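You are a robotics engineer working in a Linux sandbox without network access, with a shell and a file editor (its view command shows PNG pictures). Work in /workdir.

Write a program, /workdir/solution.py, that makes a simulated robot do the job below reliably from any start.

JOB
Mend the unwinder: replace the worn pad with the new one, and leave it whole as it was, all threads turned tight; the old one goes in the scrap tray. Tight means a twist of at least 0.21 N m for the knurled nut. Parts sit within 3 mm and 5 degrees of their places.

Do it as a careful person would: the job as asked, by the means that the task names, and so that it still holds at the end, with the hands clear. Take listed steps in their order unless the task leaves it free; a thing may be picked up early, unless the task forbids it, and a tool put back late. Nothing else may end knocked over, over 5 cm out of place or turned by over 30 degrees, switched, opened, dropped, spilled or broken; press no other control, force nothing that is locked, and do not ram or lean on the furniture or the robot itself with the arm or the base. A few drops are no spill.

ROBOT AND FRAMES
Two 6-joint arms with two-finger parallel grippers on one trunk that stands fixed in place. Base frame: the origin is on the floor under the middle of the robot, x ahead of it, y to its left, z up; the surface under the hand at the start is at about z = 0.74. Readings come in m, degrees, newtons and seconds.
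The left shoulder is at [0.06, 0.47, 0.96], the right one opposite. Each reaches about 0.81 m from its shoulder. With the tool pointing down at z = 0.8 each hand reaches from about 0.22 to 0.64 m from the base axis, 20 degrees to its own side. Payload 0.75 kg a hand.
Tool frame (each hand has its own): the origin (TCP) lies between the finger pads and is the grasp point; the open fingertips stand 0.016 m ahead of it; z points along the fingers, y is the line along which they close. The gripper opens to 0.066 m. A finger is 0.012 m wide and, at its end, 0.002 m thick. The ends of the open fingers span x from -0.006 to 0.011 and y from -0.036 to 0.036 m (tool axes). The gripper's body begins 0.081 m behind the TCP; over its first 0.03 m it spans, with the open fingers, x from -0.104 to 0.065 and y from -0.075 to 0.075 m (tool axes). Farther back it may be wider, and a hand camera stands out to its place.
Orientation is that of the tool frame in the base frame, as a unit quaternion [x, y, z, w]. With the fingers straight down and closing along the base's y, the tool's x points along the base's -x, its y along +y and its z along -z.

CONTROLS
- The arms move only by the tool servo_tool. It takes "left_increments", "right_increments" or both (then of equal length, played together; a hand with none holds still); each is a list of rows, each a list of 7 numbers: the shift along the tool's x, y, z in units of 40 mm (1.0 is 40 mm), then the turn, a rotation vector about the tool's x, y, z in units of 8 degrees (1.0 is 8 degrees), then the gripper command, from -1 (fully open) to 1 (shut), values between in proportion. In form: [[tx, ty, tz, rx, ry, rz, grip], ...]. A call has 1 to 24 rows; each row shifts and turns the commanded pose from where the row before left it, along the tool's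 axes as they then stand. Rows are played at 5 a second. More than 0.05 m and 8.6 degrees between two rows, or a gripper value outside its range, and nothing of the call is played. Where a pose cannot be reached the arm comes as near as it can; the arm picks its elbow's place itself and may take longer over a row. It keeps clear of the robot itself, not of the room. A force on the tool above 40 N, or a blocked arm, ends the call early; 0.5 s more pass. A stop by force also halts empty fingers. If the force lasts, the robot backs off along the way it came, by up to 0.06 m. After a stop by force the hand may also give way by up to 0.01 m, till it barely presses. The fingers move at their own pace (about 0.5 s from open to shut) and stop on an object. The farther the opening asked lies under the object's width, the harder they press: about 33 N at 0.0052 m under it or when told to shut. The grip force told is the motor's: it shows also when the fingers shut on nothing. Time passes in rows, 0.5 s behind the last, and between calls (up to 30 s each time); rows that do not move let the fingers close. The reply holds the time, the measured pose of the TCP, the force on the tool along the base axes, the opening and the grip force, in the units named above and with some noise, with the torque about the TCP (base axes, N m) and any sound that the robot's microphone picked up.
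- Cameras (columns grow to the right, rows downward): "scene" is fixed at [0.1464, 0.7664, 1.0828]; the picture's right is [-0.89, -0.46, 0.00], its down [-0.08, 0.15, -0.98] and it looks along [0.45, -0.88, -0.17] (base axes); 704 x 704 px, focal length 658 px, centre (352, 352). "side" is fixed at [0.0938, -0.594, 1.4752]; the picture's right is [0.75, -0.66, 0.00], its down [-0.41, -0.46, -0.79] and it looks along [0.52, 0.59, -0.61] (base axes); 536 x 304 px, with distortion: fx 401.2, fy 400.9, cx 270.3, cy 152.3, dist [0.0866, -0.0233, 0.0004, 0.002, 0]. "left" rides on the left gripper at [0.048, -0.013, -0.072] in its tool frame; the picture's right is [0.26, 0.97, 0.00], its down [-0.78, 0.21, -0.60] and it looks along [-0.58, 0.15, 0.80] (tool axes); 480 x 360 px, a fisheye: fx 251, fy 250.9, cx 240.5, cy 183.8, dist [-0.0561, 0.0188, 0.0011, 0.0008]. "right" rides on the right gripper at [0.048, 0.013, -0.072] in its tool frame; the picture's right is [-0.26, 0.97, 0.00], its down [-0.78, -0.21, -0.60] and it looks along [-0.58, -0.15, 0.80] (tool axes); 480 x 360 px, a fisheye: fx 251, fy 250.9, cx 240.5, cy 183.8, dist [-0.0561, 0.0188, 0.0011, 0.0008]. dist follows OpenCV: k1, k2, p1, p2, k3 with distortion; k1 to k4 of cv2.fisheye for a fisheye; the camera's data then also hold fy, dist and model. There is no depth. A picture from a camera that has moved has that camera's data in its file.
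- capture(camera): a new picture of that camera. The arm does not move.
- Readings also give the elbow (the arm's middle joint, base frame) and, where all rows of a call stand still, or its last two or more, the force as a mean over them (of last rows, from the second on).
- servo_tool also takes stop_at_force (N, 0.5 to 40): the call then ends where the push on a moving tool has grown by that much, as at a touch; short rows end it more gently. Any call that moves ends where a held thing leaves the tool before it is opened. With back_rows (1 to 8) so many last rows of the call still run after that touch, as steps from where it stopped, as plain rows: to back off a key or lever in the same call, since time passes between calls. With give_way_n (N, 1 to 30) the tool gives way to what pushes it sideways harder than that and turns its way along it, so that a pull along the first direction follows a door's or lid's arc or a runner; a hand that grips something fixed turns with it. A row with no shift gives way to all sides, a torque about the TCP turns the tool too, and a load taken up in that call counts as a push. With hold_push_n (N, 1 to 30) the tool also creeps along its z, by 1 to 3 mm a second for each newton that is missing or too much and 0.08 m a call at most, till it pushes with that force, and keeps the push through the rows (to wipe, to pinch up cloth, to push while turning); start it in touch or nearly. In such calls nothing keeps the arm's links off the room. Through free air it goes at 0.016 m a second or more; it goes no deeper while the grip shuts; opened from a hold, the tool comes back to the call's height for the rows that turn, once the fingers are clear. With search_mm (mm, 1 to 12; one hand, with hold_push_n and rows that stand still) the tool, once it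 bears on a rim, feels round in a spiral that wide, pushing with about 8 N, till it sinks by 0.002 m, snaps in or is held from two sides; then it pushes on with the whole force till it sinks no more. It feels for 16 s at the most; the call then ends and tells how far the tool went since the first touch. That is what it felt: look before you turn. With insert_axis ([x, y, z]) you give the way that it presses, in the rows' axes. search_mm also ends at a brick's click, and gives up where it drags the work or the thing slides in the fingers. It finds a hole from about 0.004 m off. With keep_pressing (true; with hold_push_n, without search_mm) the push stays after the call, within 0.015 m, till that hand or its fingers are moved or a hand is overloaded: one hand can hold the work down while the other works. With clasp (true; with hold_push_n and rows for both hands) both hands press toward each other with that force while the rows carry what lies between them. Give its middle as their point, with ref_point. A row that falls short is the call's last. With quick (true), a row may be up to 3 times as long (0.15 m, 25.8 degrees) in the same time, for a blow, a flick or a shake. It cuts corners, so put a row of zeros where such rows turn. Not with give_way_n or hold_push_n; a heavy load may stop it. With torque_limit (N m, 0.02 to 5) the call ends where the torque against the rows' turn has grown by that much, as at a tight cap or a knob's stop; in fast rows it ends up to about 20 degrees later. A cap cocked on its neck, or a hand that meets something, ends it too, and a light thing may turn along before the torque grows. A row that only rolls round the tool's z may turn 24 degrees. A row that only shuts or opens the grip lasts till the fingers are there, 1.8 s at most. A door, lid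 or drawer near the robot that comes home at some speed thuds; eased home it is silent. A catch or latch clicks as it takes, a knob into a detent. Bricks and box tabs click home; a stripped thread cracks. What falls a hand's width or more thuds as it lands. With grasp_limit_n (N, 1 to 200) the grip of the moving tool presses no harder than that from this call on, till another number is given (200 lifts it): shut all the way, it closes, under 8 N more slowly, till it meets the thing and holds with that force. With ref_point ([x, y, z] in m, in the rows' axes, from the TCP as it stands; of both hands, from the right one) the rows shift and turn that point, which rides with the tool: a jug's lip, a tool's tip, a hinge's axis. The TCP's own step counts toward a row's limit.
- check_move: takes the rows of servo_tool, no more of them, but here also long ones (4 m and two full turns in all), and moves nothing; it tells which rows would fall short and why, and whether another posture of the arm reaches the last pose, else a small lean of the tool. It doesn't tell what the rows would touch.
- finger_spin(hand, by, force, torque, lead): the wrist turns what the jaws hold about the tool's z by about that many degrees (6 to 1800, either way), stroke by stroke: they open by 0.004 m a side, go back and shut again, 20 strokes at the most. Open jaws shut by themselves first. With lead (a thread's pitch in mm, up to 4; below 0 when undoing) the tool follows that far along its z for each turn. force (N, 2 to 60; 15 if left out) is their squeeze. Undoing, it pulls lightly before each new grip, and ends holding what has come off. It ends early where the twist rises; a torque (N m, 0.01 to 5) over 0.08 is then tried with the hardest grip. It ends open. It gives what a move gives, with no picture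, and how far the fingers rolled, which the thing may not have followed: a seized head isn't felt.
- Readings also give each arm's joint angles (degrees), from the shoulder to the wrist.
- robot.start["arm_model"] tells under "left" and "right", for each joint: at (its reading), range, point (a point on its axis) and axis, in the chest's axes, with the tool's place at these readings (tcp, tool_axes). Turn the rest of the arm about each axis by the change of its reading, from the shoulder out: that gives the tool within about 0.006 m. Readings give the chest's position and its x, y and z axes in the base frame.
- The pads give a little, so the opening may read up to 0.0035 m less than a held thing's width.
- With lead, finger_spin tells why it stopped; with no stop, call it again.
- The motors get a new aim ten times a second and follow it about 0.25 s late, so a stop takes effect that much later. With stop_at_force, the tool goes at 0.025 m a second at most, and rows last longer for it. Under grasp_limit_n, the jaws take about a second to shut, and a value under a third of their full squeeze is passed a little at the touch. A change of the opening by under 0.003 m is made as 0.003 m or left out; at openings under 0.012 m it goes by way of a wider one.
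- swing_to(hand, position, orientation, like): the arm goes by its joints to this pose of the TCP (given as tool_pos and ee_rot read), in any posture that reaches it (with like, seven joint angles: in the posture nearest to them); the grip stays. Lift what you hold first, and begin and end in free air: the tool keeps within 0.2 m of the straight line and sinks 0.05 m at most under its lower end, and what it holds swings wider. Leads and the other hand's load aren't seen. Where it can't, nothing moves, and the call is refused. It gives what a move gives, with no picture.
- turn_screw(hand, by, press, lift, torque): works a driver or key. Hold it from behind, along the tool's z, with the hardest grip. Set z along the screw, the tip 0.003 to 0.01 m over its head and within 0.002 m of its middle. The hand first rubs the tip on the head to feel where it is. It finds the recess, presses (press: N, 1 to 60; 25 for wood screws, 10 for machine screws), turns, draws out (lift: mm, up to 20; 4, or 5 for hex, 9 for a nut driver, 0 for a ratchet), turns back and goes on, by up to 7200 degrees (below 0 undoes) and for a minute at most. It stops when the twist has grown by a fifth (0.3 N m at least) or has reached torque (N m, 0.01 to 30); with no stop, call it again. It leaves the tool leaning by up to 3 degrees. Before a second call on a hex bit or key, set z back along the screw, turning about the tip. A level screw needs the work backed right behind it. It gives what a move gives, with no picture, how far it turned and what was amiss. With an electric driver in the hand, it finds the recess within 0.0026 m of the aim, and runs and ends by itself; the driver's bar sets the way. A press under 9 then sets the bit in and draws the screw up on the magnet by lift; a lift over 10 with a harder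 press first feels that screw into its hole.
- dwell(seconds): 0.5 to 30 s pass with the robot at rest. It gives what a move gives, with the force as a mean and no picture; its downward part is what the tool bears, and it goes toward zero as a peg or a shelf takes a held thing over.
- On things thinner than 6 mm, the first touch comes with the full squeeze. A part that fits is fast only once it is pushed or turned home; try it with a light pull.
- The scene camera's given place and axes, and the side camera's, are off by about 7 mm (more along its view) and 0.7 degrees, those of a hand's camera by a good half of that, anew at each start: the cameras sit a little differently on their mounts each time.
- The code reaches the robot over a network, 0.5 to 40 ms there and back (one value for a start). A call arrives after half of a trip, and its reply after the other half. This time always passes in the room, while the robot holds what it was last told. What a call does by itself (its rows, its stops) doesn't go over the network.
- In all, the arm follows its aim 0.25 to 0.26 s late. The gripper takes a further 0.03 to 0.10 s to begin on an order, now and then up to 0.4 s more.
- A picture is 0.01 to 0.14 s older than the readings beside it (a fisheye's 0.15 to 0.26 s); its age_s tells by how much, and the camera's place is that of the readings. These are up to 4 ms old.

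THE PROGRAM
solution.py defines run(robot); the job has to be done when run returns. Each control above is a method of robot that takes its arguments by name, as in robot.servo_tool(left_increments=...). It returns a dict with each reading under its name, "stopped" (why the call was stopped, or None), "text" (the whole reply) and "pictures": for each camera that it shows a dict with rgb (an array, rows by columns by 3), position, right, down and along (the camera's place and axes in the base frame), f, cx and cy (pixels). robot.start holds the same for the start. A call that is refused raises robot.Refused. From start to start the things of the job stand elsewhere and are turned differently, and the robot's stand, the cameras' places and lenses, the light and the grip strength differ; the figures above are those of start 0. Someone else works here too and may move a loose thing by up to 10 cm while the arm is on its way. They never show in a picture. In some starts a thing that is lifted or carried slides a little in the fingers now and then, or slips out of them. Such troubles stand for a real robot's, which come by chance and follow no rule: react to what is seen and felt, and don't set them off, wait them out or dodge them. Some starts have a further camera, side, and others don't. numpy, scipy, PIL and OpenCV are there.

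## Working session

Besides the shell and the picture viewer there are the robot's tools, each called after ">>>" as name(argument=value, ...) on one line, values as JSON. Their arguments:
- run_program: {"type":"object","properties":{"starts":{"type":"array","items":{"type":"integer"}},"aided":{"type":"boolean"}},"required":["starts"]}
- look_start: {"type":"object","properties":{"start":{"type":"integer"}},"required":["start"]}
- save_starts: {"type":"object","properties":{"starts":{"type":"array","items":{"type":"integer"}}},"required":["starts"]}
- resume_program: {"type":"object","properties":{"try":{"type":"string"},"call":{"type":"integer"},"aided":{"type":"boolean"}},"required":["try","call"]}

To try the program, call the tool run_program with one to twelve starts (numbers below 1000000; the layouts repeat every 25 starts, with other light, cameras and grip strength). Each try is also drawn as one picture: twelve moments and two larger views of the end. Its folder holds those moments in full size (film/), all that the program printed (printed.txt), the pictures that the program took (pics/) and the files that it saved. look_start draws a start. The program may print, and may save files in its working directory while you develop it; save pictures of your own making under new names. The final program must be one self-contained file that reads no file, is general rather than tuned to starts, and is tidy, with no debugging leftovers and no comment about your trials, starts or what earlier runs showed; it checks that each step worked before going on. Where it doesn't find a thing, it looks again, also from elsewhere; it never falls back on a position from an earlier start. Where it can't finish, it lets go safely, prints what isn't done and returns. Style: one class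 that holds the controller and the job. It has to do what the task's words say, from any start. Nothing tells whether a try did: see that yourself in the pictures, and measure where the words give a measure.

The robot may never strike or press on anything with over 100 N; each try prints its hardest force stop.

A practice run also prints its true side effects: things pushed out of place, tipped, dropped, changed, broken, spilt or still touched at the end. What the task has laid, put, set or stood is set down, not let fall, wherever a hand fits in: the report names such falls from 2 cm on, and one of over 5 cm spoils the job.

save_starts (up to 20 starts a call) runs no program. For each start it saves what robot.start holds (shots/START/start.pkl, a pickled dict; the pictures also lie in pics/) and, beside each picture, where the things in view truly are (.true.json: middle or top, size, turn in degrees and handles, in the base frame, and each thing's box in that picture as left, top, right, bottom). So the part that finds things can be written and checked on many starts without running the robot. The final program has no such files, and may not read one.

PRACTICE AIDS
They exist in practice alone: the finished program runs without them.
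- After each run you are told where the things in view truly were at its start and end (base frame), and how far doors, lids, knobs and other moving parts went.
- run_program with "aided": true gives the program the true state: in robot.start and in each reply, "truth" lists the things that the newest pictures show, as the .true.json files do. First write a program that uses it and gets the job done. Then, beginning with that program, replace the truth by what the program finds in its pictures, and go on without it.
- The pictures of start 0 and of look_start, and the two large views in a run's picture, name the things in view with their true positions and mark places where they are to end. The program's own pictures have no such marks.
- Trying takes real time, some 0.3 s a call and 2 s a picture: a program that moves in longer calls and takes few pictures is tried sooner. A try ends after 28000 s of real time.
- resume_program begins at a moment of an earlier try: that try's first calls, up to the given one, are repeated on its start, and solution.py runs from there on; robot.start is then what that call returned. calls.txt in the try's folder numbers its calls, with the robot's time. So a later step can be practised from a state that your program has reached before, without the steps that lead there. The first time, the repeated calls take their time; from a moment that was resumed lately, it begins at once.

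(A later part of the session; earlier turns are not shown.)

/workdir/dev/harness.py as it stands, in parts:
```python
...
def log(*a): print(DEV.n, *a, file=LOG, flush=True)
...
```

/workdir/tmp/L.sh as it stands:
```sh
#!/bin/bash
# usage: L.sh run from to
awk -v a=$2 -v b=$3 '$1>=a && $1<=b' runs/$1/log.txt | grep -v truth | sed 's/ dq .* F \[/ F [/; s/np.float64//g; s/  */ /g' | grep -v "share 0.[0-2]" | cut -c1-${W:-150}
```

>>> run_program(starts=[43,44,45,47,48,49,51,52,56,59,53,54])

```text
start 43: the program ran to its end; ended at 793 s after 653 calls; force stops 0; side effects: none; picture: runs/025_start43/film.png
truly, at the start (base frame, m): new pad middle [0.538, 0.272, 0.745], turned 147.0 degrees; reel plate middle [0.477, 0.164, 0.794], turned -77.0 degrees; bonding tape reel middle [0.477, 0.164, 0.797], turned -77.0 degrees; reel cheek middle [0.477, 0.164, 0.816], turned -77.0 degrees; knurled nut middle [0.477, 0.164, 0.832], turned -77.0 degrees; worn pad middle [0.477, 0.164, 0.777], turned -77.0 degrees; scrap tray top [0.575, -0.173, 0.743], turned -77.0 degrees; scrap tray middle [0.575, -0.173, 0.751], turned -77.0 degrees
truly, at the end (base frame, m): new pad middle [0.477, 0.163, 0.777], turned 129.0 degrees; reel plate middle [0.477, 0.163, 0.794], turned -81.0 degrees; bonding tape reel middle [0.477, 0.163, 0.797], turned -80.0 degrees; reel cheek middle [0.477, 0.163, 0.816], turned -81.0 degrees; knurled nut middle [0.477, 0.164, 0.832], turned 85.0 degrees; worn pad middle [0.578, -0.174, 0.748], turned -142.0 degrees; scrap tray top [0.575, -0.173, 0.743], turned -77.0 degrees; scrap tray middle [0.575, -0.173, 0.751], turned -77.0 degrees
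The unwinder is mended.

start 44: the program ran to its end; ended at 816 s after 711 calls; force stops 0; side effects: none; picture: runs/025_start44/film.png
truly, at the start (base frame, m): new pad middle [0.529, 0.206, 0.745], turned -89.0 degrees; reel plate middle [0.519, 0.118, 0.794], turned -88.0 degrees; bonding tape reel middle [0.519, 0.118, 0.797], turned -88.0 degrees; reel cheek middle [0.519, 0.118, 0.816], turned -88.0 degrees; knurled nut middle [0.519, 0.118, 0.832], turned -88.0 degrees; scrap tray top [0.552, -0.231, 0.743], turned -88.0 degrees; scrap tray middle [0.552, -0.231, 0.751], turned -88.0 degrees
truly, at the end (base frame, m): new pad middle [0.519, 0.118, 0.777], turned -53.0 degrees; reel plate middle [0.519, 0.118, 0.794], turned -83.0 degrees; bonding tape reel middle [0.519, 0.118, 0.797], turned -88.0 degrees; reel cheek middle [0.519, 0.118, 0.816], turned -88.0 degrees; knurled nut middle [0.519, 0.118, 0.832], turned 64.0 degrees; worn pad middle [0.551, -0.231, 0.748], turned -139.0 degrees; scrap tray top [0.553, -0.231, 0.743], turned -88.0 degrees; scrap tray middle [0.553, -0.231, 0.751], turned -88.0 degrees
The unwinder is mended.

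start 45: the program ran to its end; ended at 806 s after 668 calls; force stops 0; side effects: none; picture: runs/025_start45/film.png
truly, at the start (base frame, m): new pad middle [0.598, 0.176, 0.745], turned -167.0 degrees; reel plate middle [0.489, 0.147, 0.794], turned -80.0 degrees; bonding tape reel middle [0.489, 0.147, 0.797], turned -80.0 degrees; reel cheek middle [0.489, 0.147, 0.816], turned -80.0 degrees; knurled nut middle [0.489, 0.147, 0.832], turned -80.0 degrees; scrap tray top [0.571, -0.194, 0.743], turned -80.0 degrees; scrap tray middle [0.571, -0.194, 0.751], turned -80.0 degrees
truly, at the end (base frame, m): new pad middle [0.49, 0.146, 0.777], turned -163.0 degrees; reel plate middle [0.489, 0.146, 0.794], turned -81.0 degrees; bonding tape reel middle [0.49, 0.146, 0.797], turned -83.0 degrees; reel cheek middle [0.489, 0.146, 0.816], turned -83.0 degrees; knurled nut middle [0.489, 0.147, 0.832], turned 143.0 degrees; worn pad middle [0.58, -0.192, 0.748], turned -148.0 degrees; scrap tray top [0.571, -0.194, 0.743], turned -80.0 degrees; scrap tray middle [0.571, -0.194, 0.751], turned -80.0 degrees
The unwinder is mended.

start 47: the program ran to its end; ended at 797 s after 670 calls; force stops 0; side effects: none; picture: runs/025_start47/film.png
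truly, at the start (base frame, m): new pad middle [0.287, 0.262, 0.745], turned 73.0 degrees; reel plate middle [0.368, 0.343, 0.794], turned -53.0 degrees; bonding tape reel middle [0.368, 0.343, 0.797], turned -53.0 degrees; reel cheek middle [0.368, 0.343, 0.816], turned -53.0 degrees; knurled nut middle [0.368, 0.343, 0.832], turned -53.0 degrees; worn pad middle [0.368, 0.343, 0.777], turned -53.0 degrees; scrap tray top [0.594, 0.074, 0.743], turned -53.0 degrees; leaflet middle [0.492, 0.5, 0.873], turned -63.0 degrees; scrap tray middle [0.594, 0.074, 0.751], turned -53.0 degrees
truly, at the end (base frame, m): new pad middle [0.369, 0.343, 0.777], turned 82.0 degrees; reel plate middle [0.368, 0.343, 0.794], turned -53.0 degrees; bonding tape reel middle [0.369, 0.343, 0.797], turned -54.0 degrees; reel cheek middle [0.369, 0.343, 0.816], turned -54.0 degrees; knurled nut middle [0.368, 0.343, 0.832], turned -88.0 degrees; worn pad middle [0.592, 0.076, 0.748], turned -68.0 degrees; scrap tray top [0.593, 0.074, 0.743], turned -53.0 degrees; leaflet middle [0.492, 0.5, 0.873], turned -63.0 degrees
The unwinder is mended.

start 48: the program ran to its end; ended at 808 s after 682 calls; force stops 0; side effects: none; picture: runs/025_start48/film.png
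truly, at the start (base frame, m): new pad middle [0.397, 0.168, 0.745], turned -57.0 degrees; reel plate middle [0.487, 0.131, 0.794], turned -80.0 degrees; bonding tape reel middle [0.487, 0.131, 0.797], turned -80.0 degrees; reel cheek middle [0.487, 0.131, 0.816], turned -80.0 degrees; knurled nut middle [0.487, 0.131, 0.832], turned -80.0 degrees; scrap tray top [0.57, -0.209, 0.743], turned -80.0 degrees; scrap tray middle [0.57, -0.209, 0.751], turned -80.0 degrees
truly, at the end (base frame, m): new pad middle [0.487, 0.131, 0.777], turned -68.0 degrees; reel plate middle [0.487, 0.131, 0.794], turned -81.0 degrees; bonding tape reel middle [0.487, 0.131, 0.797], turned -82.0 degrees; reel cheek middle [0.487, 0.131, 0.816], turned -83.0 degrees; knurled nut middle [0.487, 0.131, 0.832], turned -48.0 degrees; worn pad middle [0.565, -0.212, 0.748], turned -144.0 degrees; scrap tray top [0.572, -0.211, 0.743], turned -79.0 degrees; scrap tray middle [0.572, -0.211, 0.751], turned -79.0 degrees
The unwinder is mended.

start 49: the program ran to its end; ended at 881 s after 739 calls; force stops 1, the hardest at 51 N; side effects: none; picture: runs/025_start49/film.png
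truly, at the start (base frame, m): new pad middle [0.485, 0.313, 0.745], turned 4.0 degrees; reel plate middle [0.538, 0.155, 0.794], turned -82.0 degrees; bonding tape reel middle [0.538, 0.155, 0.797], turned -82.0 degrees; reel cheek middle [0.538, 0.155, 0.816], turned -82.0 degrees; knurled nut middle [0.538, 0.155, 0.832], turned -82.0 degrees; scrap tray top [0.605, -0.189, 0.743], turned -82.0 degrees; scrap tray middle [0.605, -0.189, 0.751], turned -82.0 degrees
truly, at the end (base frame, m): new pad middle [0.538, 0.155, 0.777], turned -11.0 degrees; reel plate middle [0.538, 0.155, 0.794], turned -81.0 degrees; bonding tape reel middle [0.539, 0.154, 0.797], turned -80.0 degrees; reel cheek middle [0.538, 0.155, 0.816], turned -83.0 degrees; knurled nut middle [0.538, 0.155, 0.832], turned 23.0 degrees; worn pad middle [0.609, -0.187, 0.748], turned -138.0 degrees; scrap tray top [0.608, -0.188, 0.743], turned -82.0 degrees; scrap tray middle [0.608, -0.188, 0.751], turned -82.0 degrees
The unwinder is mended.

start 51: the program ran to its end; ended at 917 s after 781 calls; force stops 0; side effects: none; picture: runs/025_start51/film.png
truly, at the start (base frame, m): new pad middle [0.478, 0.11, 0.745], turned -148.0 degrees; reel plate middle [0.497, -0.066, 0.794], turned -105.0 degrees; bonding tape reel middle [0.497, -0.066, 0.797], turned -105.0 degrees; reel cheek middle [0.497, -0.066, 0.816], turned -105.0 degrees; knurled nut middle [0.497, -0.066, 0.832], turned -105.0 degrees; scrap tray top [0.427, -0.409, 0.743], turned -105.0 degrees; scrap tray middle [0.427, -0.409, 0.751], turned -105.0 degrees; leaflet middle [0.689, -0.22, 0.873], turned -97.0 degrees
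truly, at the end (base frame, m): new pad middle [0.497, -0.065, 0.777], turned 178.0 degrees; reel plate middle [0.496, -0.065, 0.794], turned -104.0 degrees; bonding tape reel middle [0.496, -0.065, 0.797], turned -104.0 degrees; reel cheek middle [0.496, -0.066, 0.816], turned -108.0 degrees; knurled nut middle [0.497, -0.066, 0.832], turned -35.0 degrees; worn pad middle [0.432, -0.414, 0.748], turned -134.0 degrees; scrap tray top [0.43, -0.415, 0.743], turned -105.0 degrees; scrap tray middle [0.43, -0.415, 0.751], turned -105.0 degrees; leaflet middle [0.689, -0.22, 0.873], turned -97.0 degrees
The unwinder is mended.

start 52: the program ran to its end; ended at 773 s after 666 calls; force stops 0; side effects: none; picture: runs/025_start52/film.png
truly, at the start (base frame, m): new pad middle [0.399, 0.029, 0.745], turned -37.0 degrees; reel plate middle [0.494, 0.123, 0.794], turned -84.0 degrees; bonding tape reel middle [0.494, 0.123, 0.797], turned -84.0 degrees; reel cheek middle [0.494, 0.123, 0.816], turned -84.0 degrees; knurled nut middle [0.494, 0.123, 0.832], turned -84.0 degrees; worn pad middle [0.494, 0.123, 0.777], turned -84.0 degrees; scrap tray top [0.553, -0.223, 0.743], turned -84.0 degrees; scrap tray middle [0.553, -0.223, 0.751], turned -84.0 degrees
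truly, at the end (base frame, m): new pad middle [0.495, 0.123, 0.777], turned -24.0 degrees; reel plate middle [0.494, 0.123, 0.794], turned -84.0 degrees; bonding tape reel middle [0.495, 0.123, 0.797], turned -85.0 degrees; reel cheek middle [0.494, 0.122, 0.816], turned -87.0 degrees; knurled nut middle [0.494, 0.123, 0.832], turned 74.0 degrees; worn pad middle [0.558, -0.221, 0.748], turned -139.0 degrees; scrap tray top [0.553, -0.223, 0.743], turned -84.0 degrees; scrap tray middle [0.553, -0.223, 0.751], turned -84.0 degrees
The unwinder is mended.

start 56: the program ran to its end; ended at 800 s after 707 calls; force stops 0; side effects: none; picture: runs/025_start56/film.png
truly, at the start (base frame, m): new pad middle [0.493, 0.293, 0.745], turned 38.0 degrees; reel plate middle [0.416, 0.246, 0.794], turned -59.0 degrees; bonding tape reel middle [0.416, 0.246, 0.797], turned -59.0 degrees; reel cheek middle [0.416, 0.246, 0.816], turned -59.0 degrees; knurled nut middle [0.416, 0.246, 0.832], turned -59.0 degrees; worn pad middle [0.416, 0.246, 0.777], turned -59.0 degrees; scrap tray top [0.612, -0.044, 0.743], turned -59.0 degrees; leaflet middle [0.676, 0.471, 0.873], turned -55.0 degrees; scrap tray middle [0.612, -0.044, 0.751], turned -59.0 degrees
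truly, at the end (base frame, m): new pad middle [0.416, 0.246, 0.777], turned 43.0 degrees; reel plate middle [0.416, 0.246, 0.794], turned -30.0 degrees; bonding tape reel middle [0.416, 0.245, 0.797], turned -53.0 degrees; reel cheek middle [0.415, 0.246, 0.816], turned -60.0 degrees; knurled nut middle [0.416, 0.246, 0.832], turned 92.0 degrees; worn pad middle [0.616, -0.05, 0.748], turned -122.0 degrees; scrap tray top [0.612, -0.045, 0.743], turned -59.0 degrees; leaflet middle [0.676, 0.471, 0.873], turned -55.0 degrees
The unwinder is mended.

start 59: the program ran to its end; ended at 796 s after 706 calls; force stops 0; side effects: none; picture: runs/025_start59/film.png
truly, at the start (base frame, m): new pad middle [0.247, 0.099, 0.745], turned -41.0 degrees; reel plate middle [0.479, 0.095, 0.794], turned -75.0 degrees; bonding tape reel middle [0.479, 0.095, 0.797], turned -75.0 degrees; reel cheek middle [0.479, 0.095, 0.816], turned -75.0 degrees; knurled nut middle [0.479, 0.095, 0.832], turned -75.0 degrees; worn pad middle [0.479, 0.095, 0.777], turned -75.0 degrees; scrap tray top [0.587, -0.239, 0.743], turned -75.0 degrees; scrap tray middle [0.587, -0.239, 0.751], turned -75.0 degrees
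truly, at the end (base frame, m): new pad middle [0.479, 0.094, 0.777], turned -29.0 degrees; reel plate middle [0.479, 0.094, 0.794], turned -85.0 degrees; bonding tape reel middle [0.479, 0.094, 0.797], turned -79.0 degrees; reel cheek middle [0.479, 0.094, 0.816], turned -85.0 degrees; knurled nut middle [0.479, 0.095, 0.832], turned 75.0 degrees; worn pad middle [0.589, -0.238, 0.748], turned -147.0 degrees; scrap tray top [0.589, -0.238, 0.743], turned -75.0 degrees; scrap tray middle [0.589, -0.238, 0.751], turned -75.0 degrees
The unwinder is mended.

start 53: the program ran to its end; ended at 879 s after 739 calls; force stops 0; side effects: none; picture: runs/025_start53/film.png
truly, at the start (base frame, m): new pad middle [0.396, 0.279, 0.745], turned 96.0 degrees; reel plate middle [0.542, 0.14, 0.794], turned -78.0 degrees; bonding tape reel middle [0.542, 0.14, 0.797], turned -78.0 degrees; reel cheek middle [0.542, 0.14, 0.816], turned -78.0 degrees; knurled nut middle [0.542, 0.14, 0.832], turned -78.0 degrees; scrap tray top [0.637, -0.197, 0.743], turned -78.0 degrees
truly, at the end (base frame, m): new pad middle [0.542, 0.14, 0.777], turned 96.0 degrees; reel plate middle [0.542, 0.14, 0.794], turned -81.0 degrees; bonding tape reel middle [0.542, 0.14, 0.797], turned -82.0 degrees; reel cheek middle [0.541, 0.14, 0.816], turned -81.0 degrees; knurled nut middle [0.542, 0.14, 0.832], turned 83.0 degrees; worn pad middle [0.642, -0.2, 0.748], turned -140.0 degrees; scrap tray top [0.639, -0.199, 0.743], turned -78.0 degrees
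The unwinder is mended.

start 54: the program ran to its end; ended at 811 s after 672 calls; force stops 0; side effects: none; picture: runs/025_start54/film.png
truly, at the start (base frame, m): new pad middle [0.592, 0.196, 0.745], turned 101.0 degrees; reel plate middle [0.496, 0.142, 0.794], turned -82.0 degrees; bonding tape reel middle [0.496, 0.142, 0.797], turned -82.0 degrees; reel cheek middle [0.496, 0.142, 0.816], turned -82.0 degrees; knurled nut middle [0.496, 0.142, 0.832], turned -82.0 degrees; worn pad middle [0.496, 0.142, 0.777], turned -82.0 degrees; scrap tray top [0.567, -0.202, 0.743], turned -82.0 degrees; scrap tray middle [0.567, -0.202, 0.751], turned -82.0 degrees
truly, at the end (base frame, m): new pad middle [0.495, 0.142, 0.777], turned 100.0 degrees; reel plate middle [0.495, 0.141, 0.794], turned -82.0 degrees; bonding tape reel middle [0.495, 0.141, 0.797], turned -83.0 degrees; reel cheek middle [0.496, 0.141, 0.816], turned -85.0 degrees; knurled nut middle [0.496, 0.142, 0.832], turned 16.0 degrees; worn pad middle [0.57, -0.2, 0.748], turned -142.0 degrees; scrap tray top [0.565, -0.2, 0.743], turned -81.0 degrees; scrap tray middle [0.565, -0.2, 0.751], turned -81.0 degrees
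The unwinder is mended.
```

```bash
cd /workdir; cp -r src bak/src_025; cat > tmp/S.sh <<'E'
#!/bin/bash
# irregularities of runs
for r in "$@"; do echo -n "== $r: "; awk '/>> move/{name=$4 ($5=="pad"?" pad":"")} $1>33 && (/>> (search|recover|unscrew|screw_on 0|right)|LOST|stopped|<< (find_entry|check_load|close_on|is_seated|set_down|scrap|slip_on) False|settle False|spindle None|END/ && !/torque_limit/){$1=$1; print "[" name "] " substr($0,1,70)}' $r/log.txt | sed 's/>> //; s/<< //' | tr '\n' ';'; echo -n " twist:"; grep -E "twist|>> grip_nut|>> tighten" $r/log.txt | awk '/>> tighten/{f=1} f&&/grip_nut/{printf " G "} f&&/twist/{printf "%d ", $4*100+0.5}'; echo; done
E
tmp/S.sh runs/025_*
```

```text
== runs/025_start43: [nut] 129 LOST stopped in row 5 (left hand): the held thing left the tool; t;[nut] 129 recover nut t=178;[nut] 647 END t=793; twist: G 30 26 17 11 20 27 42 39 40 48 
== runs/025_start44: [plate] 387 search plate t=467;[plate] 439 settle False calls 12 err [ 0.16 -1.42 0.98] [-0.2 -0.32 -0.01];[nut] 686 settle False calls 12 err [0.71 0.24 0.86] [-0.73 -0.42 0.68];[nut] 703 END t=816; twist: G 34 33 40 38 41 43 41 
== runs/025_start45: [reel] 410 check_load False;[reel] 430 slip_on False;[nut] 661 END t=806; twist: G 23 31 26 28 32 34 34 35 39 45 44 
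== runs/025_start47: [cheek] 494 settle False calls 12 err [ 0.77 -0.31 1.95] [-0.03 -0.48 -0.14];[nut] 548 settle False calls 12 err [-0.18 -0.8 0.98] [-0.13 -0.38 -0.39];[nut] 665 END t=797; twist: G 31 42 40 46 
== runs/025_start48: [nut] 544 find_entry False;[nut] 556 find_entry False;[nut] 676 END t=808; twist: G 27 26 30 26 27 30 33 32 32 40 36 44 45 
== runs/025_start49: [] 55 settle False calls 12 err [-0.5 0.02 -0.49] [ 0.1 0.12 -0.03];[cheek] 187 LOST stopped in row 8 (left hand): the force on the tool passed it;[cheek] 187 recover cheek t=241;[reel] 468 check_load False;[reel] 488 slip_on False;[nut] 732 END t=881; twist: G 29 30 36 31 31 33 36 38 40 41 47 
== runs/025_start51: [] 40 settle False calls 5 err [0.38 0.98 6.56] [ 0.83 -0.77 0.07];[] 96 settle False calls 12 err [-0.26 -0.04 0.08] [0.07 0.35 0.25];[] 117 settle False calls 8 err [-2.09 -2.57 -5.14] [-0.62 0.53 0.14];[] 140 settle False calls 8 err [-2.94 -1.23 -6.93] [-0.28 0.59 0.03];[reel] 247 settle False calls 12 err [ 0.07 -0.33 -1.34] [-0.3 0.04 -0.21];[nut] 587 settle False calls 12 err [-1.3 -1.18 -0.62] [-0.02 0.45 -0.03];[nut] 652 settle False calls 6 err [ 1.53 -0.22 5.06] [ 0.39 -0.09 0.07];[nut] 653 servo_tool {'grasp_limit_n': 15} stopped stopped in row 1 (right h;[nut] 749 settle False calls 4 err [-0.71 0.64 -5.12] [-0.02 0.65 0.06];[nut] 775 END t=917; twist: G 28 30 28 16 6 20 26 29 33 36 38 40 37 39 43 46 
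== runs/025_start52: [worn pad] 303 check_load False;[new pad] 349 find_entry False;[nut] 528 find_entry False;[nut] 660 END t=773; twist: G 25 27 30 30 32 36 35 38 38 42 42 47 
== runs/025_start53: [] 94 settle False calls 6 err [-1.05 1.58 -5.37] [ 0.96 0.89 -0.24];[nut] 545 find_entry False;[nut] 558 find_entry False;[nut] 570 find_entry False;[nut] 605 settle False calls 6 err [-0.79 1.11 -6.68] [ 0.32 -0.02 0.22];[nut] 643 settle False calls 12 err [ 0.94 -1.14 5.49] [-0.27 -0.26 0.22];[nut] 732 END t=879; twist: G 26 30 25 29 30 29 33 36 38 41 42 47 
== runs/025_start54: [nut] 540 find_entry False;[nut] 666 END t=811; twist: G 28 22 17 12 25 30 32 34 35 41 43 49 
== runs/025_start56: [nut] 545 find_entry False;[nut] 558 find_entry False;[nut] 576 find_entry False;[nut] 589 find_entry False;[nut] 700 END t=800; twist: G 18 22 16 25 39 35 42 45 37 
== runs/025_start59: [reel] 197 LOST stopped in row 8 (left hand): the held thing left the tool; t;[reel] 197 recover reel t=248;[new pad] 381 settle False calls 12 err [ 0.13 -0.82 1.74] [-0.12 -0.15 -0.47];[nut] 688 END t=796; twist: G 20 14 14 28 34 33 33 31 40 43 42 
```

```bash
cd /workdir; W=330 tmp/L.sh 025_start49 178 194; echo; W=200 tmp/L.sh 025_start45 404 410; W=200 tmp/L.sh 025_start49 462 468;  echo; awk '$1>=108 && $1<=118 || $1>=644 && $1<=655' runs/025_start51/log.txt | sed 's/  */ /g' | cut -c1-250
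```

```text
179 fit v179_0.jpg sight_spindle n 62 share 0.86 p [536.17 150.18 740.02] moved [-0.75 0.19 0.52] [-0.05 -0.08 0.02]
179 >> close_on left cheek [536.17 150.18 808.02] -0.5914196892742383 0.20943951023931956 t=231
180 glide l [537.17 149.51 847.54] err [-0.25 -0.55 0.63] [ 0.14 0.09 -0.05] F [1.4, -0.9, 3.7]
180 settle True calls 1 err [-0.25 -0.55 0.63] [ 0.14 0.09 -0.05]
181 press p [536.74 148.83 840.21] moved [-0.18 -0.13 -7.96] lag [-0.26 -0.31 -2.69] F [-0.4, 0.5, 2.7]
182 press p [536.97 149.64 837.39] moved [ 0.22 0.81 -2.83] lag [-0.12 0.32 -0.23] F [-9.3, 5.1, 0.9]
183 press p [538.82 149.6 833.37] moved [ 1.85 -0.04 -4.02] lag [1.65 0.1 1.03] F [-1.0, 1.3, 2.3]
183 feel True to [537.17 149.51 832.34] short [1.65 0.1 1.03]
185 settle True calls 2 err [-0.09 -0.18 0.52] [ 0.02 -0.37 -0.21]
186 jaws left p [537.5 149.41 831.96] z [ 10.31 -6.7 -55.96] q [33.69 44.6 66.46 -1.42 57.22 4.27] F [4.7, -3.3, -0.1] T [0.14, 0.19, -0.04] op 0.0222 33.1
186 << close_on True
187 LOST stopped in row 8 (left hand): the force on the tool passed its limit at 51 N (the readings are from after the stop); the commanded pose is now the measured one | clock: 240.7 / left_tool_pos: [0.538, 0.1562, 0.8577] / left_ee_rot: [0.259, 0.961, -0.019, 0.092] / left_force: [1.6, -1.4, -4.3] / left_ft_torque: [-0.18, 0.
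187 >> recover cheek t=241
188 jaws left p [535.47 149.8 861.08] z [ 9.35 -6.26 -56.18] q [33.71 42.78 63.86 -1.21 62.72 3.98] F [1.9, -0.8, -0.3] T [-0.04, -0.18, 0.0] op 0.0503 0.1
189 glide l [535.47 149.8 896.08] err [-1.65 0.47 0.43] [ 0.07 0.13 -0. ] F [0.9, -0.1, -5.6]
189 >> is_seated cheek t=244
189 >> height_on_spindle cheek 0.06799999999999995 t=244
191 fit v191_0.jpg fit_part n 72 share 1.00 p [536.06 149.85 809.4 ] moved [-0.11 -0.33 1.38] [ 0.1 0.51 -0. ]
191 << height_on_spindle 0.06944745824210519
191 << is_seated True
191 << recover None
191 >> pull_off cheek t=245
192 jaws left p [533.82 150.27 896.5 ] z [ 9.22 -6.19 -56.21] q [33.77 40.47 61.11 -1.21 67.93 4.02] F [1.9, -0.8, -5.6] T [-0.1, -0.24, 0.0] op 0.0503 0.0
193 glide l [537.17 149.51 888. ] err [1.07 0.28 2.7 ] [-0.28 -0.38 0.06] F [1.5, -0.9, 3.1]
194 glide l [537.17 149.51 868. ] err [ 0.16 -0.2 0.53] [ 0.07 -0.29 0.11] F [2.1, -0.2, 3.2]
194 settle True calls 1 err [ 0.16 -0.2 0.53] [ 0.07 -0.29 0.11]

404 settle True calls 1 err [ 1. -0.57 1.42] [-0.27 -0.1 0.18]
405 jaws left p [357.29 195.62 763.84] z [ 9.12 -8.37 -55.94] q [ 42.69 26.74 117.42 -0.78 23.94 1. ] F [0.9, -1.8, 1.6] T [0.12, 0.12, -0.04] op 0.0532 18.7
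405 << close_on True
406 glide l [357.29 195.62 888. ] err [-0.53 0.49 0.9 ] [-0.06 0.12 0.1 ] F [1.1, -0.5, -5.6]
406 << pick_up None
406 >> slip_on left t=504
407 glide l [490.93 142.86 888. ] err [ 0.66 0.98 -5.44] [0.55 0.73 0.07] F [-9.3, 6.6, -0.8]
408 glide l [490.93 142.86 875.8 ] err [-0.28 -0.12 -1.83] [-0.12 -0.13 -0.01] F [9.1, -6.4, -1.5]
408 settle True calls 1 err [-0.28 -0.12 -1.83] [-0.12 -0.13 -0.01]
408 >> check_load left t=507
410 fit v410_0.jpg fit_part n 39 share 0.51 p [489.06 143.88 847.25] moved [ 0.63 -0.55 -3.48] [-0.07 -2.47 0. ]
410 fit v410_0.jpg fit_part n 78 share 0.97 p [489.86 143.45 844.06] moved [ 1.43 -0.99 -2.67] [-0.39 -0.76 0. ]
410 fit v410_0.jpg fit_part n 78 share 0.97 p [489.91 143.42 844. ] moved [ 1.47 -1.01 1.27] [-0.4 -0.75 0. ]
410 << check_load False
462 jaws left p [291.89 137.08 762.36] z [ 6.8 -10.13 -55.98] q [ 54.78 27.24 117.15 -0.56 23.83 3.85] F [4.0, -4.7, 0.0] T [0.18, 0.16, 0.05] op 0.054 18.8
462 << close_on True
463 glide l [291.89 137.08 888. ] err [-1.49 1.88 -0.59] [-0.08 0.1 -0.34] F [0.5, -0.3, -6.4]
463 << pick_up None
463 >> slip_on left t=569
464 glide l [538.48 148.78 888. ] err [-0.57 0.83 -4.45] [0.5 0.65 0.14] F [-12.0, 8.0, -0.5]
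465 glide l [538.48 148.78 874.98] err [ 1.16 -1.55 1.15] [-0.27 -0.06 -0.1 ] F [0.0, 0.5, 0.5]
466 settle True calls 2 err [-0.32 -1.04 0.7 ] [-0.06 0.31 -0.1 ]
466 >> check_load left t=574
468 fit v468_0.jpg fit_part n 42 share 0.54 p [535.95 148.77 849.05] moved [-0.17 -0.12 -3.62] [-0.03 -1.46 0. ]
468 fit v468_0.jpg fit_part n 79 share 0.99 p [536.82 148.24 845.65] moved [ 0.7 -0.65 -3.03] [-0.83 -0.58 0. ]
468 fit v468_0.jpg fit_part n 79 share 0.99 p [536.87 148.22 845.58] moved [ 0.75 -0.67 0.9 ] [-0.85 -0.57 0. ]
468 << check_load False

109 fit v109_0.jpg fit_part n 81 share 0.84 p [495.25 -64.16 832.82] moved [0.32 1.92 3.34] [-0.69 -0.91 0. ]
109 << height_on_spindle 0.09090798843619918
110 glide r [494.72 -66.75 848.22] err [ 2.44 -1.45 11.11] [ 0.7 -0.6 -0.49] dq [-0.13 -0.62 -1.16 -0.28 0.86 0.48] qerr [-0.3 -1.47 0.79 0.11 -0.23 0.19] F [1.2, 0.6, -4.1]
111 glide r [494.72 -66.75 848.22] err [-1.76 2.22 -0.78] [ 0.02 -0.26 0.42] dq [ 0.3 1.47 -0.79 -0.11 0.23 -0.19] qerr [ 0.33 -0.3 0.75 -0.16 -0.65 -0.09] F [-0.3, -0.9, 2.2]
114 glide r [494.72 -66.75 848.22] err [-0.52 -0.75 -7.73] [-0.27 0.59 -0.21] dq [-0.28 -0.8 2.57 0.12 -1.42 0.09] qerr [-0.09 0.85 -0.21 0.21 -0.02 0.12] F [15.5, 13.6, -2.2]
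115 glide r [494.72 -66.75 848.22] err [-0.55 -1.24 -1.94] [-0.35 0.19 0.14] dq [ 0.09 -0.85 0.21 -0.21 0.02 -0.12] qerr [-0.01 0.05 0.28 -0.13 0.05 -0.15] F [-1.2, -1.6, -4.6]
117 settle False calls 8 err [-2.09 -2.57 -5.14] [-0.62 0.53 0.14]
118 jaws right p [493.42 -69.1 844.88] z [ -0.54 -0.71 -57.29] q [ 43.06 63.1 26.89 -0.73 90.11 151.22] F [-6.2, -6.6, 2.9] T [0.19, -0.2, 0.04] op 0.029 33.1
118 << grip_nut 0.09090798843619918
644 >> height_on_spindle nut 0.09115810437382893 t=757
646 fit v646_0.jpg fit_part n 87 share 0.91 p [496.31 -65.16 831.73] moved [0.95 0.65 1.31] [-0.04 0.88 0. ]
646 << height_on_spindle 0.09074668358064308
647 glide r [494.68 -65.97 848.02] err [-0.63 -1.59 -6.14] [-0.64 0.29 0.4 ] dq [-0.04 0.64 -0.19 -0.13 0.19 -0.65] qerr [ 0.02 0.48 0.22 -0.29 -0.06 -0.37] F [8.0, 6.6, 1.5]
648 glide r [494.68 -65.97 848.02] err [0.83 1.78 4.05] [ 0.39 -0.22 -0.19] dq [-0.02 -0.48 -0.22 0.29 0.06 0.37] qerr [ 0.02 0.27 -1.31 0.15 0.61 0.21] F [2.5, 2.7, -3.5]
651 glide r [494.68 -65.97 848.02] err [-2.28 -0.39 -7.85] [-0.48 0.43 0.13] dq [ 0.13 -0.32 1.67 -0.11 -1.08 -0.03] qerr [ 0.14 0.24 1.03 -0.06 -0.62 0.01] F [18.3, 16.4, -1.6]
652 glide r [494.68 -65.97 848.02] err [ 1.53 -0.22 5.06] [ 0.39 -0.09 0.07] dq [-0.14 -0.24 -1.03 0.06 0.62 -0.01] qerr [-0.19 -0.1 -0.77 0.24 0.54 -0.26] F [7.7, 6.4, -3.7]
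652 settle False calls 6 err [ 1.53 -0.22 5.06] [ 0.39 -0.09 0.07]
653 servo_tool {'grasp_limit_n': 15} stopped stopped in row 1 (right hand): the held thing left the tool; the commanded pose is now the measured one | clock: 766.4 / right joints allow a turn about the tool's z of: [320.0, -20.0] / stopped in row 1 (
653 jaws right p [498.25 -65.56 863.35] z [ 0.79 1.02 -57.28] q [ 42.88 62.22 25.12 -0.4 90.62 -148.79] F [-4.7, -3.6, -0.2] T [-0.06, -0.11, 0.01] op 0.001 0.0
653 << grip_nut 0.09074668358064308
654 press p [498.38 -65.54 861.03] moved [ 0.13 0.02 -2.32] lag [ 0.13 0.02 -0.32] F [11.4, 10.8, 8.6]
```

```bash
cd /workdir && ls && wc -l src/* && cat build.py && cat src/a_head.py src/d_parts.py
```

```text
bak
build.py
dev
pics
runs
shots
solution.py
src
start0
tmp
   57 src/a_head.py
  140 src/b_geom.py
  202 src/c_vision.py
   18 src/d_parts.py
  149 src/e_outline.py
  228 src/f_robot.py
  483 src/g_job.py
 1277 total
import sys,base64,glob
src=''.join(open('src/'+f).read() for f in 'a_head.py d_parts.py b_geom.py c_vision.py e_outline.py f_robot.py g_job.py'.split() if glob.glob('src/'+f))
if len(sys.argv)>1:
    res=base64.b64encode(open(sys.argv[2],'rb').read()).decode() if len(sys.argv)>2 else ''
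    src+='\nRESUME=%r\n'%res+open('dev/harness.py').read()+open(sys.argv[1]).read()
open('solution.py','w').write(src); compile(src,'s','exec')
"""Replace the worn pad of the seam tape unwinder.

The nut, cheek, reel and plate come off the spindle and are parked on the bench, the worn pad
goes to the scrap tray, and the stack is built up again on the new pad.  Each hand camera is
calibrated on its own fingertips and each arm on the unwinder's base; every part is located by
fitting its outline in the hand camera's picture.  Metres and radians, unless a name says else.
"""
from contextlib import suppress
from itertools import chain
from types import SimpleNamespace as Record

import cv2
import numpy as np
from scipy.ndimage import gaussian_filter1d
from scipy.optimize import least_squares
from scipy.signal import fftconvolve
from scipy.spatial.transform import Rotation

DEG = np.pi / 180
UP = np.array([0.0, 0.0, 1.0])
HANDS = ("left", "right")
BENCH = 0.74

# The robot.
JOINTS = [0, 1, 3, 4, 5, 6]                  # the readings that belong to real joints
DEAD_BAND = DEG * np.array([0.13, 0.85, 0.33, 0.22, 0.24, 0.22])   # half of each joint's friction band
DROOP = DEG * np.array([0, 0.7, -0.3, 0, 0.3, 0])                  # the middle of that band
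SAG = DEG * np.array([0, -0.5, 2.2, -10.0, -1.2, 0])               # give per metre of level lever
LEAST_ELBOW = 24 * DEG
TOUCH = 8.0                                  # N; an upward force that friction alone does not explain
OPEN = 0.066
# Outline edges of a finger (from, to, samples, outward), with y counted from its inner face.
FINGER_EDGES = (((0.00928, 0.00342, 0.013), (0.01353, 0.01264, -0.008), 16, (1, 0, 0)),
                ((0.0065, 0.0, 0.016), (0.0015, 0.0, 0.016), 5, (0, 0, 1)),
                ((-0.00256, 0.00036, 0.012), (-0.01951, 0.00514, -0.035), 24, (-1, 0, 0)))
FINGER_HULL = np.array([(0.009, 0, 0.016), (-0.0012, 0, 0.016), (0.009, 0.0025, 0.016),
                        (0.017, 0.021, -0.026), (0.017, 0.003, -0.026), (-0.0195, 0.005, -0.035),
                        (-0.027, 0.007, -0.056), (0.0, 0.03, -0.056)])
HAND_BODY = np.array([(x, y, -0.081) for x in np.linspace(-0.104, 0.065, 18) for y in np.linspace(-0.075, 0.075, 16)]
                     + [(x, y, -0.055) for x in np.linspace(0.03, 0.075, 5) for y in np.linspace(-0.035, 0.035, 8)])
PINCH = np.array([0.004, 0, 0.013])          # where the fingertips take a part
NUT_PINCH = np.array([0.0007, 0, 0.013])     # the same on the wrist's axis, for turning
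NUT_JAWS, STROKE = 0.044, 300 * DEG
TRAVEL_HEIGHT, LOOK_HEIGHT = 0.888, 0.868

# The unwinder: origin on the bench under the spindle, x toward the guide rollers.
BASE_X, BASE_Y, BASE_Z = (-0.0603, 0.1254), 0.0502, 0.0075
LABEL_X, LABEL_Y = (0.0149, 0.0864), -0.0338
ROLLERS, ROLLER_RADIUS, ROLLER_TOP = ((0.104, -0.0171), (0.104, 0.0171)), 0.0101, 0.0747
SPINDLE_TOP, THREAD_TOP, THREAD_PITCH = 0.105, 0.0925, 0.00125
# The twist to reach (N m as read, the wrist's friction included); less with each grip, as the fingers may slip.
TWIST_AIMS = (0.41, 0.37, 0.34, 0.32, 0.31, 0.30)
TRAY_HALF, TRAY_FLOOR, TRAY_TOP = 0.055, 0.003, 0.022

# Hue, hue tolerance (degrees) and least saturation of each material, with the bench as grey.
COLOURS = {"teal": (150, 10, 0.07), "blue": (122, 10, 0.09), "brass": (-57, 11, 0.06),
           "cork": (-43, 7, 0.04), "orange": (-40, 6, 0.14), "red": (-25, 6, 0.14)}

# Each part: the height of its foot on the spindle, its cylinders (radius, foot, top), the rim of its hole,
# its material, the width that the fingers take, how far over its foot their tips end, and their force.
PARTS = {name: Record(seat=seat, body=body, hole=hole, colour=material, width=width, tips=tips, force=force)
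         for name, seat, body, hole, material, width, tips, force in (
    ("worn pad", 0.032, [(0.026, 0, 0.010)], 0.0046, "grey", 0.052, 0.001, 22),
    ("new pad", 0.032, [(0.026, 0, 0.010)], 0.0044, "cork", 0.052, 0.001, 22),
    ("plate", 0.042, [(0.045, 0, 0.004), (0.0125, 0.004, 0.024)], 0.0045, "grey", 0.025, 0.008, 200),
    ("reel", 0.046, [(0.028, 0, 0.022)], 0.0131, "orange", 0.056, 0.005, 22),
    ("cheek", 0.068, [(0.042, 0, 0.004), (0.012, 0.004, 0.017)], 0.0044, "blue", 0.024, 0.0058, 200),
    ("nut", 0.085, [(0.0143, 0, 0.015)], 0.0045, "brass", 0.030, 0.002, 200))}

# Where a hand looks at the unwinder from to calibrate: distance, side (degrees), height, lean (degrees).
VIEWPOINTS = ((0.13, 0, 0.98, 0), (0.05, 60, 0.90, 0), (0.05, -60, 0.90, 0), (0.14, 0, 0.87, 20), (0.03, 0, 0.89, 8))

# Where to try a part's hole over the spindle, one place after the other.
NUDGES = [radius * np.array([np.cos(angle), np.sin(angle), 0])
          for radius, count in ((0, 2), (0.0016, 6), (0.003, 8)) for angle in np.arange(count) * 2 * np.pi / count]
```

```bash
cd /workdir && cat src/f_robot.py
```

```text
class Unfinished(Exception):
    """A step of the job that could not be done."""


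class Lost(Exception):
    """A part has left the fingers."""


class Mender:
    """Moves the arms, looks, and does the job."""

    def __init__(self, robot):
        self.robot, self.state = robot, dict(robot.start)
        self.arms = [make_arm(robot.start, hand) for hand in HANDS]
        self.stack = ["worn pad", "plate", "reel", "cheek", "nut"]
        self.lying, self.spoilt_spots = {}, []
        self.unwinder = self.spindle = self.tray = self.worker = None
        self.bench = np.stack([*np.meshgrid(np.arange(0.15, 0.8, 0.01), np.arange(-0.7, 0.7, 0.01), BENCH)], -1)[:, :, 0]
        self.bare = np.zeros(self.bench.shape[:2], bool)
        self.take_readings()

    # ------------------------------------------------------------ moving

    def take_readings(self):
        for arm in self.arms:
            arm.q, arm.opening = read_motors(self.state, arm), self.state[arm.hand + "_opening"]
            arm.p, arm.R, _ = true_forward(arm, arm.q)
            arm.force = np.array(self.state[arm.hand + "_force"])

    def call(self, control, **arguments):
        reply = getattr(self.robot, control)(**arguments)
        self.state.update(reply)
        self.take_readings()
        if any(arm.load and arm.opening < PARTS[arm.load.name].width - 0.007 for arm in self.arms):
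            raise Lost
        return reply

    def play(self, arm, steps, **options):
        """Play steps (shift, turn) in the tool's axes; tells whether they ran to their end."""
        lead, arm.lead = arm.lead, DROOP
        if any(self.call("servo_tool", **increments(arm, steps[k:k + 24]), **options)["stopped"]
               for k in range(0, len(steps), 24)):
            return False
        arm.lead = lead
        return True

    def allows(self, arm, path):
        """Whether the robot lets an arm go through these joint angles, with the other arm at rest."""
        self.rest(self.other(arm))
        poses = [forward(arm, q) for q in path]
        steps = [np.r_[shift, rotvec(turn)] for shift, turn in map(relative, poses, poses[1:])]
        return "short" not in self.robot.check_move(**increments(arm, steps))["text"]

    def follow(self, arm, path, **options):
        """Run the motors through these angles, each led by as much as its friction holds it back."""
        aims, last = [arm.q + arm.lead], arm.q
        for q in path:
            lead = np.sign(q - last) * DEAD_BAND * (abs(q - last) > 0.02 * DEG)
            if last is arm.q and abs(lead - arm.lead).max() > 0.4 * DEG:
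                aims.append(last + lead)
            aims.append(q + lead)
            last, arm.lead = q, lead
        steps = []
        for start, end in zip(aims, aims[1:]):
            shift, turn = relative(forward(arm, start - DROOP), forward(arm, end - DROOP))
            turn = rotvec(turn)
            count = int(max(np.linalg.norm(shift) / 0.048, np.linalg.norm(turn) / (8.4 * DEG))) + 1
            steps += [np.r_[shift @ rot(k * turn / count), turn] / count for k in range(count)]
        return self.play(arm, steps, **options)

    def glide(self, arm, p, R=None, step=0.025, **options):
        """Go straight to a pose, at most `step` a row, easing into it."""
        turn = np.zeros(3) if R is None else rotvec(R @ arm.R.T)
        count = int(max(np.linalg.norm(p - arm.p) / step, np.linalg.norm(turn) / (7 * DEG))) + 1
        path = [arm.q]
        for share in np.r_[1:count, count - 0.25, count] / count:
            path.append(inverse(arm, arm.p + share * (p - arm.p), rot(share * turn) @ arm.R, path[-1]))
        return self.follow(arm, path[1:], **options)

    def settle(self, arm, p, R, tolerance=0.0006, step=0.025):
        """Go to a pose, then trim the place with single joints while friction holds the others."""
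        goal = inverse(arm, p, R, arm.q)
        p, R, jacobian = true_forward(arm, goal)
        glides = 0
        for _ in range(12):
            if arm.force[2] > 1.4 * TOUCH:
                self.ease_off(arm)
                return False
            if np.linalg.norm(p - arm.p) > 0.005 or np.linalg.norm(rotvec(R @ arm.R.T)) > 1.5 * DEG:
                glides += 1
                if glides > 4 or not self.glide(arm, p, R, step):
                    return False
                continue
            trimming = [0, 1, 4]
            change = np.linalg.lstsq(jacobian[:3, trimming], p - arm.p, rcond=0.05)[0]
            needed = abs(change) * np.linalg.norm(jacobian[:3, trimming], axis=0) > tolerance * np.array([1, 2, 1])
            if not needed.any():
                return True
            q = arm.q.copy()
            q[trimming] += change * needed
            self.follow(arm, [q])
        return False

    def press(self, arm, q):
        """Aim for joint angles that something may keep the arm from, and note how far that winds it up."""
        if self.follow(arm, [q]):
            arm.lead = arm.lead + q - arm.q

    def ease_off(self, arm):
        self.follow(arm, [arm.q])

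    def feel(self, arm, p, R, push=TOUCH):
        """Go straight to a place in short steps; tells whether nothing held the hand back with that push."""
        start, distance = arm.p, np.linalg.norm(p - arm.p)
        step = np.clip(0.02 * apart(start, arm.shoulder) ** 2, 0.0035, 0.006)
        way, lags = unit(p - start), []
        for gone in np.linspace(0, distance, max(2, round(distance / step)) + 1)[1:]:
            self.press(arm, inverse(arm, start + gone * way, R, arm.q))
            lags.append(gone - (arm.p - start) @ way)
            if lags[-1] - min(lags + [0]) > 0.4 * step and -arm.force @ way > push:
                self.ease_off(arm)
                return False
        return True

    def rise(self, arm, height=TRAVEL_HEIGHT):
        if arm.p[2] < height - 0.006:
            self.glide(arm, np.r_[arm.p[:2], height], step=0.01)

    def travel(self, arm, p, R):
        """Go over a place at a height that clears everything on the bench."""
        self.rise(arm)
        self.glide(arm, np.r_[p[:2], TRAVEL_HEIGHT], R)

    def roll(self, arm, angle, step=22 * DEG, **options):
        """Turn the wrist alone, counterclockwise as seen from above."""
        count = int(abs(angle) / step) + 1
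        return self.play(arm, [np.r_[np.zeros(5), -angle / count]] * count, **options)

    def set_jaws(self, arm, opening, force=200):
        arm.grip = float(np.clip(1 - 2 * opening / OPEN, -1, 1))
        self.call("servo_tool", **increments(arm, [np.zeros(6)]), grasp_limit_n=force)

    def rest(self, arm):
        side = np.sign(arm.shoulder[1])
        place = np.array([0.3, 0.37 * side, 1.0])
        if np.linalg.norm(arm.p - place) > 0.03:
            self.rise(arm, 0.92)
            self.glide(arm, place, hand_axes(-25 * DEG * side, 0), 0.035)

    def other(self, arm):
        return self.arms[arm is self.arms[0]]

    def nearest(self, p):
        return min(self.arms, key=lambda arm: apart(arm.shoulder, p))

    # ------------------------------------------------------------ looking

    def look(self, arm, at_load=False):
        """A picture of the hand at rest, posed by the calibration and blind to the fingers and what they hold."""
        self.call("dwell", seconds=0.5)
        view = make_view(self.call("capture", camera=arm.hand)["pictures"][arm.hand])
        view.p, view.R = compose((arm.p, arm.R), arm.mount)
        for side in (-1, 1):
            blind_to(view, arm.p + finger_points(arm.opening, side) @ arm.R.T)
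        if arm.load and not at_load:
            p, R = compose((arm.p, arm.R), arm.load.pose)
            blind_to(view, p + np.vstack([circle(radius, z, 24)[0] for radius, *ends in PARTS[arm.load.name].body
                                          for z in ends]) @ R.T)
        return view

    def find_mount(self, arm, picture):
        """Where the camera sits on the hand, from the fingers in its picture."""
        view, fingers = make_view(picture), finger_outline(arm.opening)
        p, R = read_pose(self.state, arm.hand)
        fit = fit_outline(view, fingers, slide_outline(view, fingers, p, R, 36), R, 0.008, 0.4 * DEG,
                          (12, 9, 6, 4, 2.5, 2))
        arm.mount = arm.first_mount = relative((fit.p, fit.R), (view.p, view.R))
        arm.mount_weight = whitener(fit.information + np.diag([1e4] * 3 + [2e4] * 3), fit.R, 0.0003, 0.1 * DEG)
        return fit.share > 0.6

    def sight_unwinder(self, arm, view):
        """Fit the unwinder in the hand's newest picture, and calibrate with it if it fits well."""
        outline = unwinder_outline(self.stack, untouched=True)
        p, R = self.unwinder
        guesses = [(slide_outline(view, outline, p, R, 40), R)]
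        score, *spotted = spot_unwinder(view) if not arm.sightings else (0, None, None)
        guesses += [spotted] * int(score > 0.3)
        fit = max((fit_outline(view, outline, p, R, 0.03, 5 * DEG, (20, 14, 9, 6, 4, 3, 2)) for p, R in guesses),
                  key=lambda fit: fit.count)
        if fit.count < 70 or fit.share < 0.6:
            return False
        arm.sightings.append(Record(q=arm.q, seen=relative((view.p, view.R), (fit.p, fit.R)),
                                    weight=whitener(fit.information, fit.R, 0.0004, 0.1 * DEG)))
        self.calibrate()
        return True

    def calibrate(self):
        """Find the joints' offsets, the cameras' mounts and the unwinder's pose from all sightings."""
        def misses(x):
            self.unwinder = np.array([x[0], x[1], BENCH + x[3]]), rot(x[2] * UP)
            out = [x[3:4] / 0.001]
            for arm, (offsets, change) in zip(self.arms, x[4:].reshape(2, 2, 6)):
                arm.offsets = offsets.copy()
                arm.mount = relative((change[:3], rot(change[3:])), arm.first_mount)
                out += [offsets / (2.5 * DEG), arm.mount_weight @ change]
                for sighting in arm.sightings:
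                    camera = compose(true_forward(arm, sighting.q), arm.mount)
                    p, R = relative(self.unwinder, compose(camera, sighting.seen))
                    out.append(sighting.weight @ np.r_[p, rotvec(R)])
            return np.concatenate(out)

        x = np.r_[self.unwinder[0][:2], bearing(self.unwinder[1][:, 0]), 0,
                  np.concatenate([np.r_[arm.offsets, np.zeros(6)] for arm in self.arms])]
        x = least_squares(misses, x, x_scale=0.01, max_nfev=8).x
        misses(x)
        self.take_readings()

    def view_from(self, arm, target, distance, side, height, lean):
        """Bring the hand to face a target from that distance, or from as near as it reaches."""
        p = target - distance * level(bearing(target - arm.shoulder) + side)
        p -= max(0.0, self.behind(p) - 0.03) * level(bearing(self.unwinder[0]))
        reach = apart(p, arm.shoulder)
        p = arm.shoulder + (p - arm.shoulder) * np.clip(reach, 0.25, 0.55) / reach
        heading = bearing(target - p) if apart(target, p) > 0.06 else bearing(target - arm.shoulder) + side
        self.rise(arm, LOOK_HEIGHT)
        self.glide(arm, np.r_[p[:2], height], hand_axes(heading, lean), 0.035)
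```

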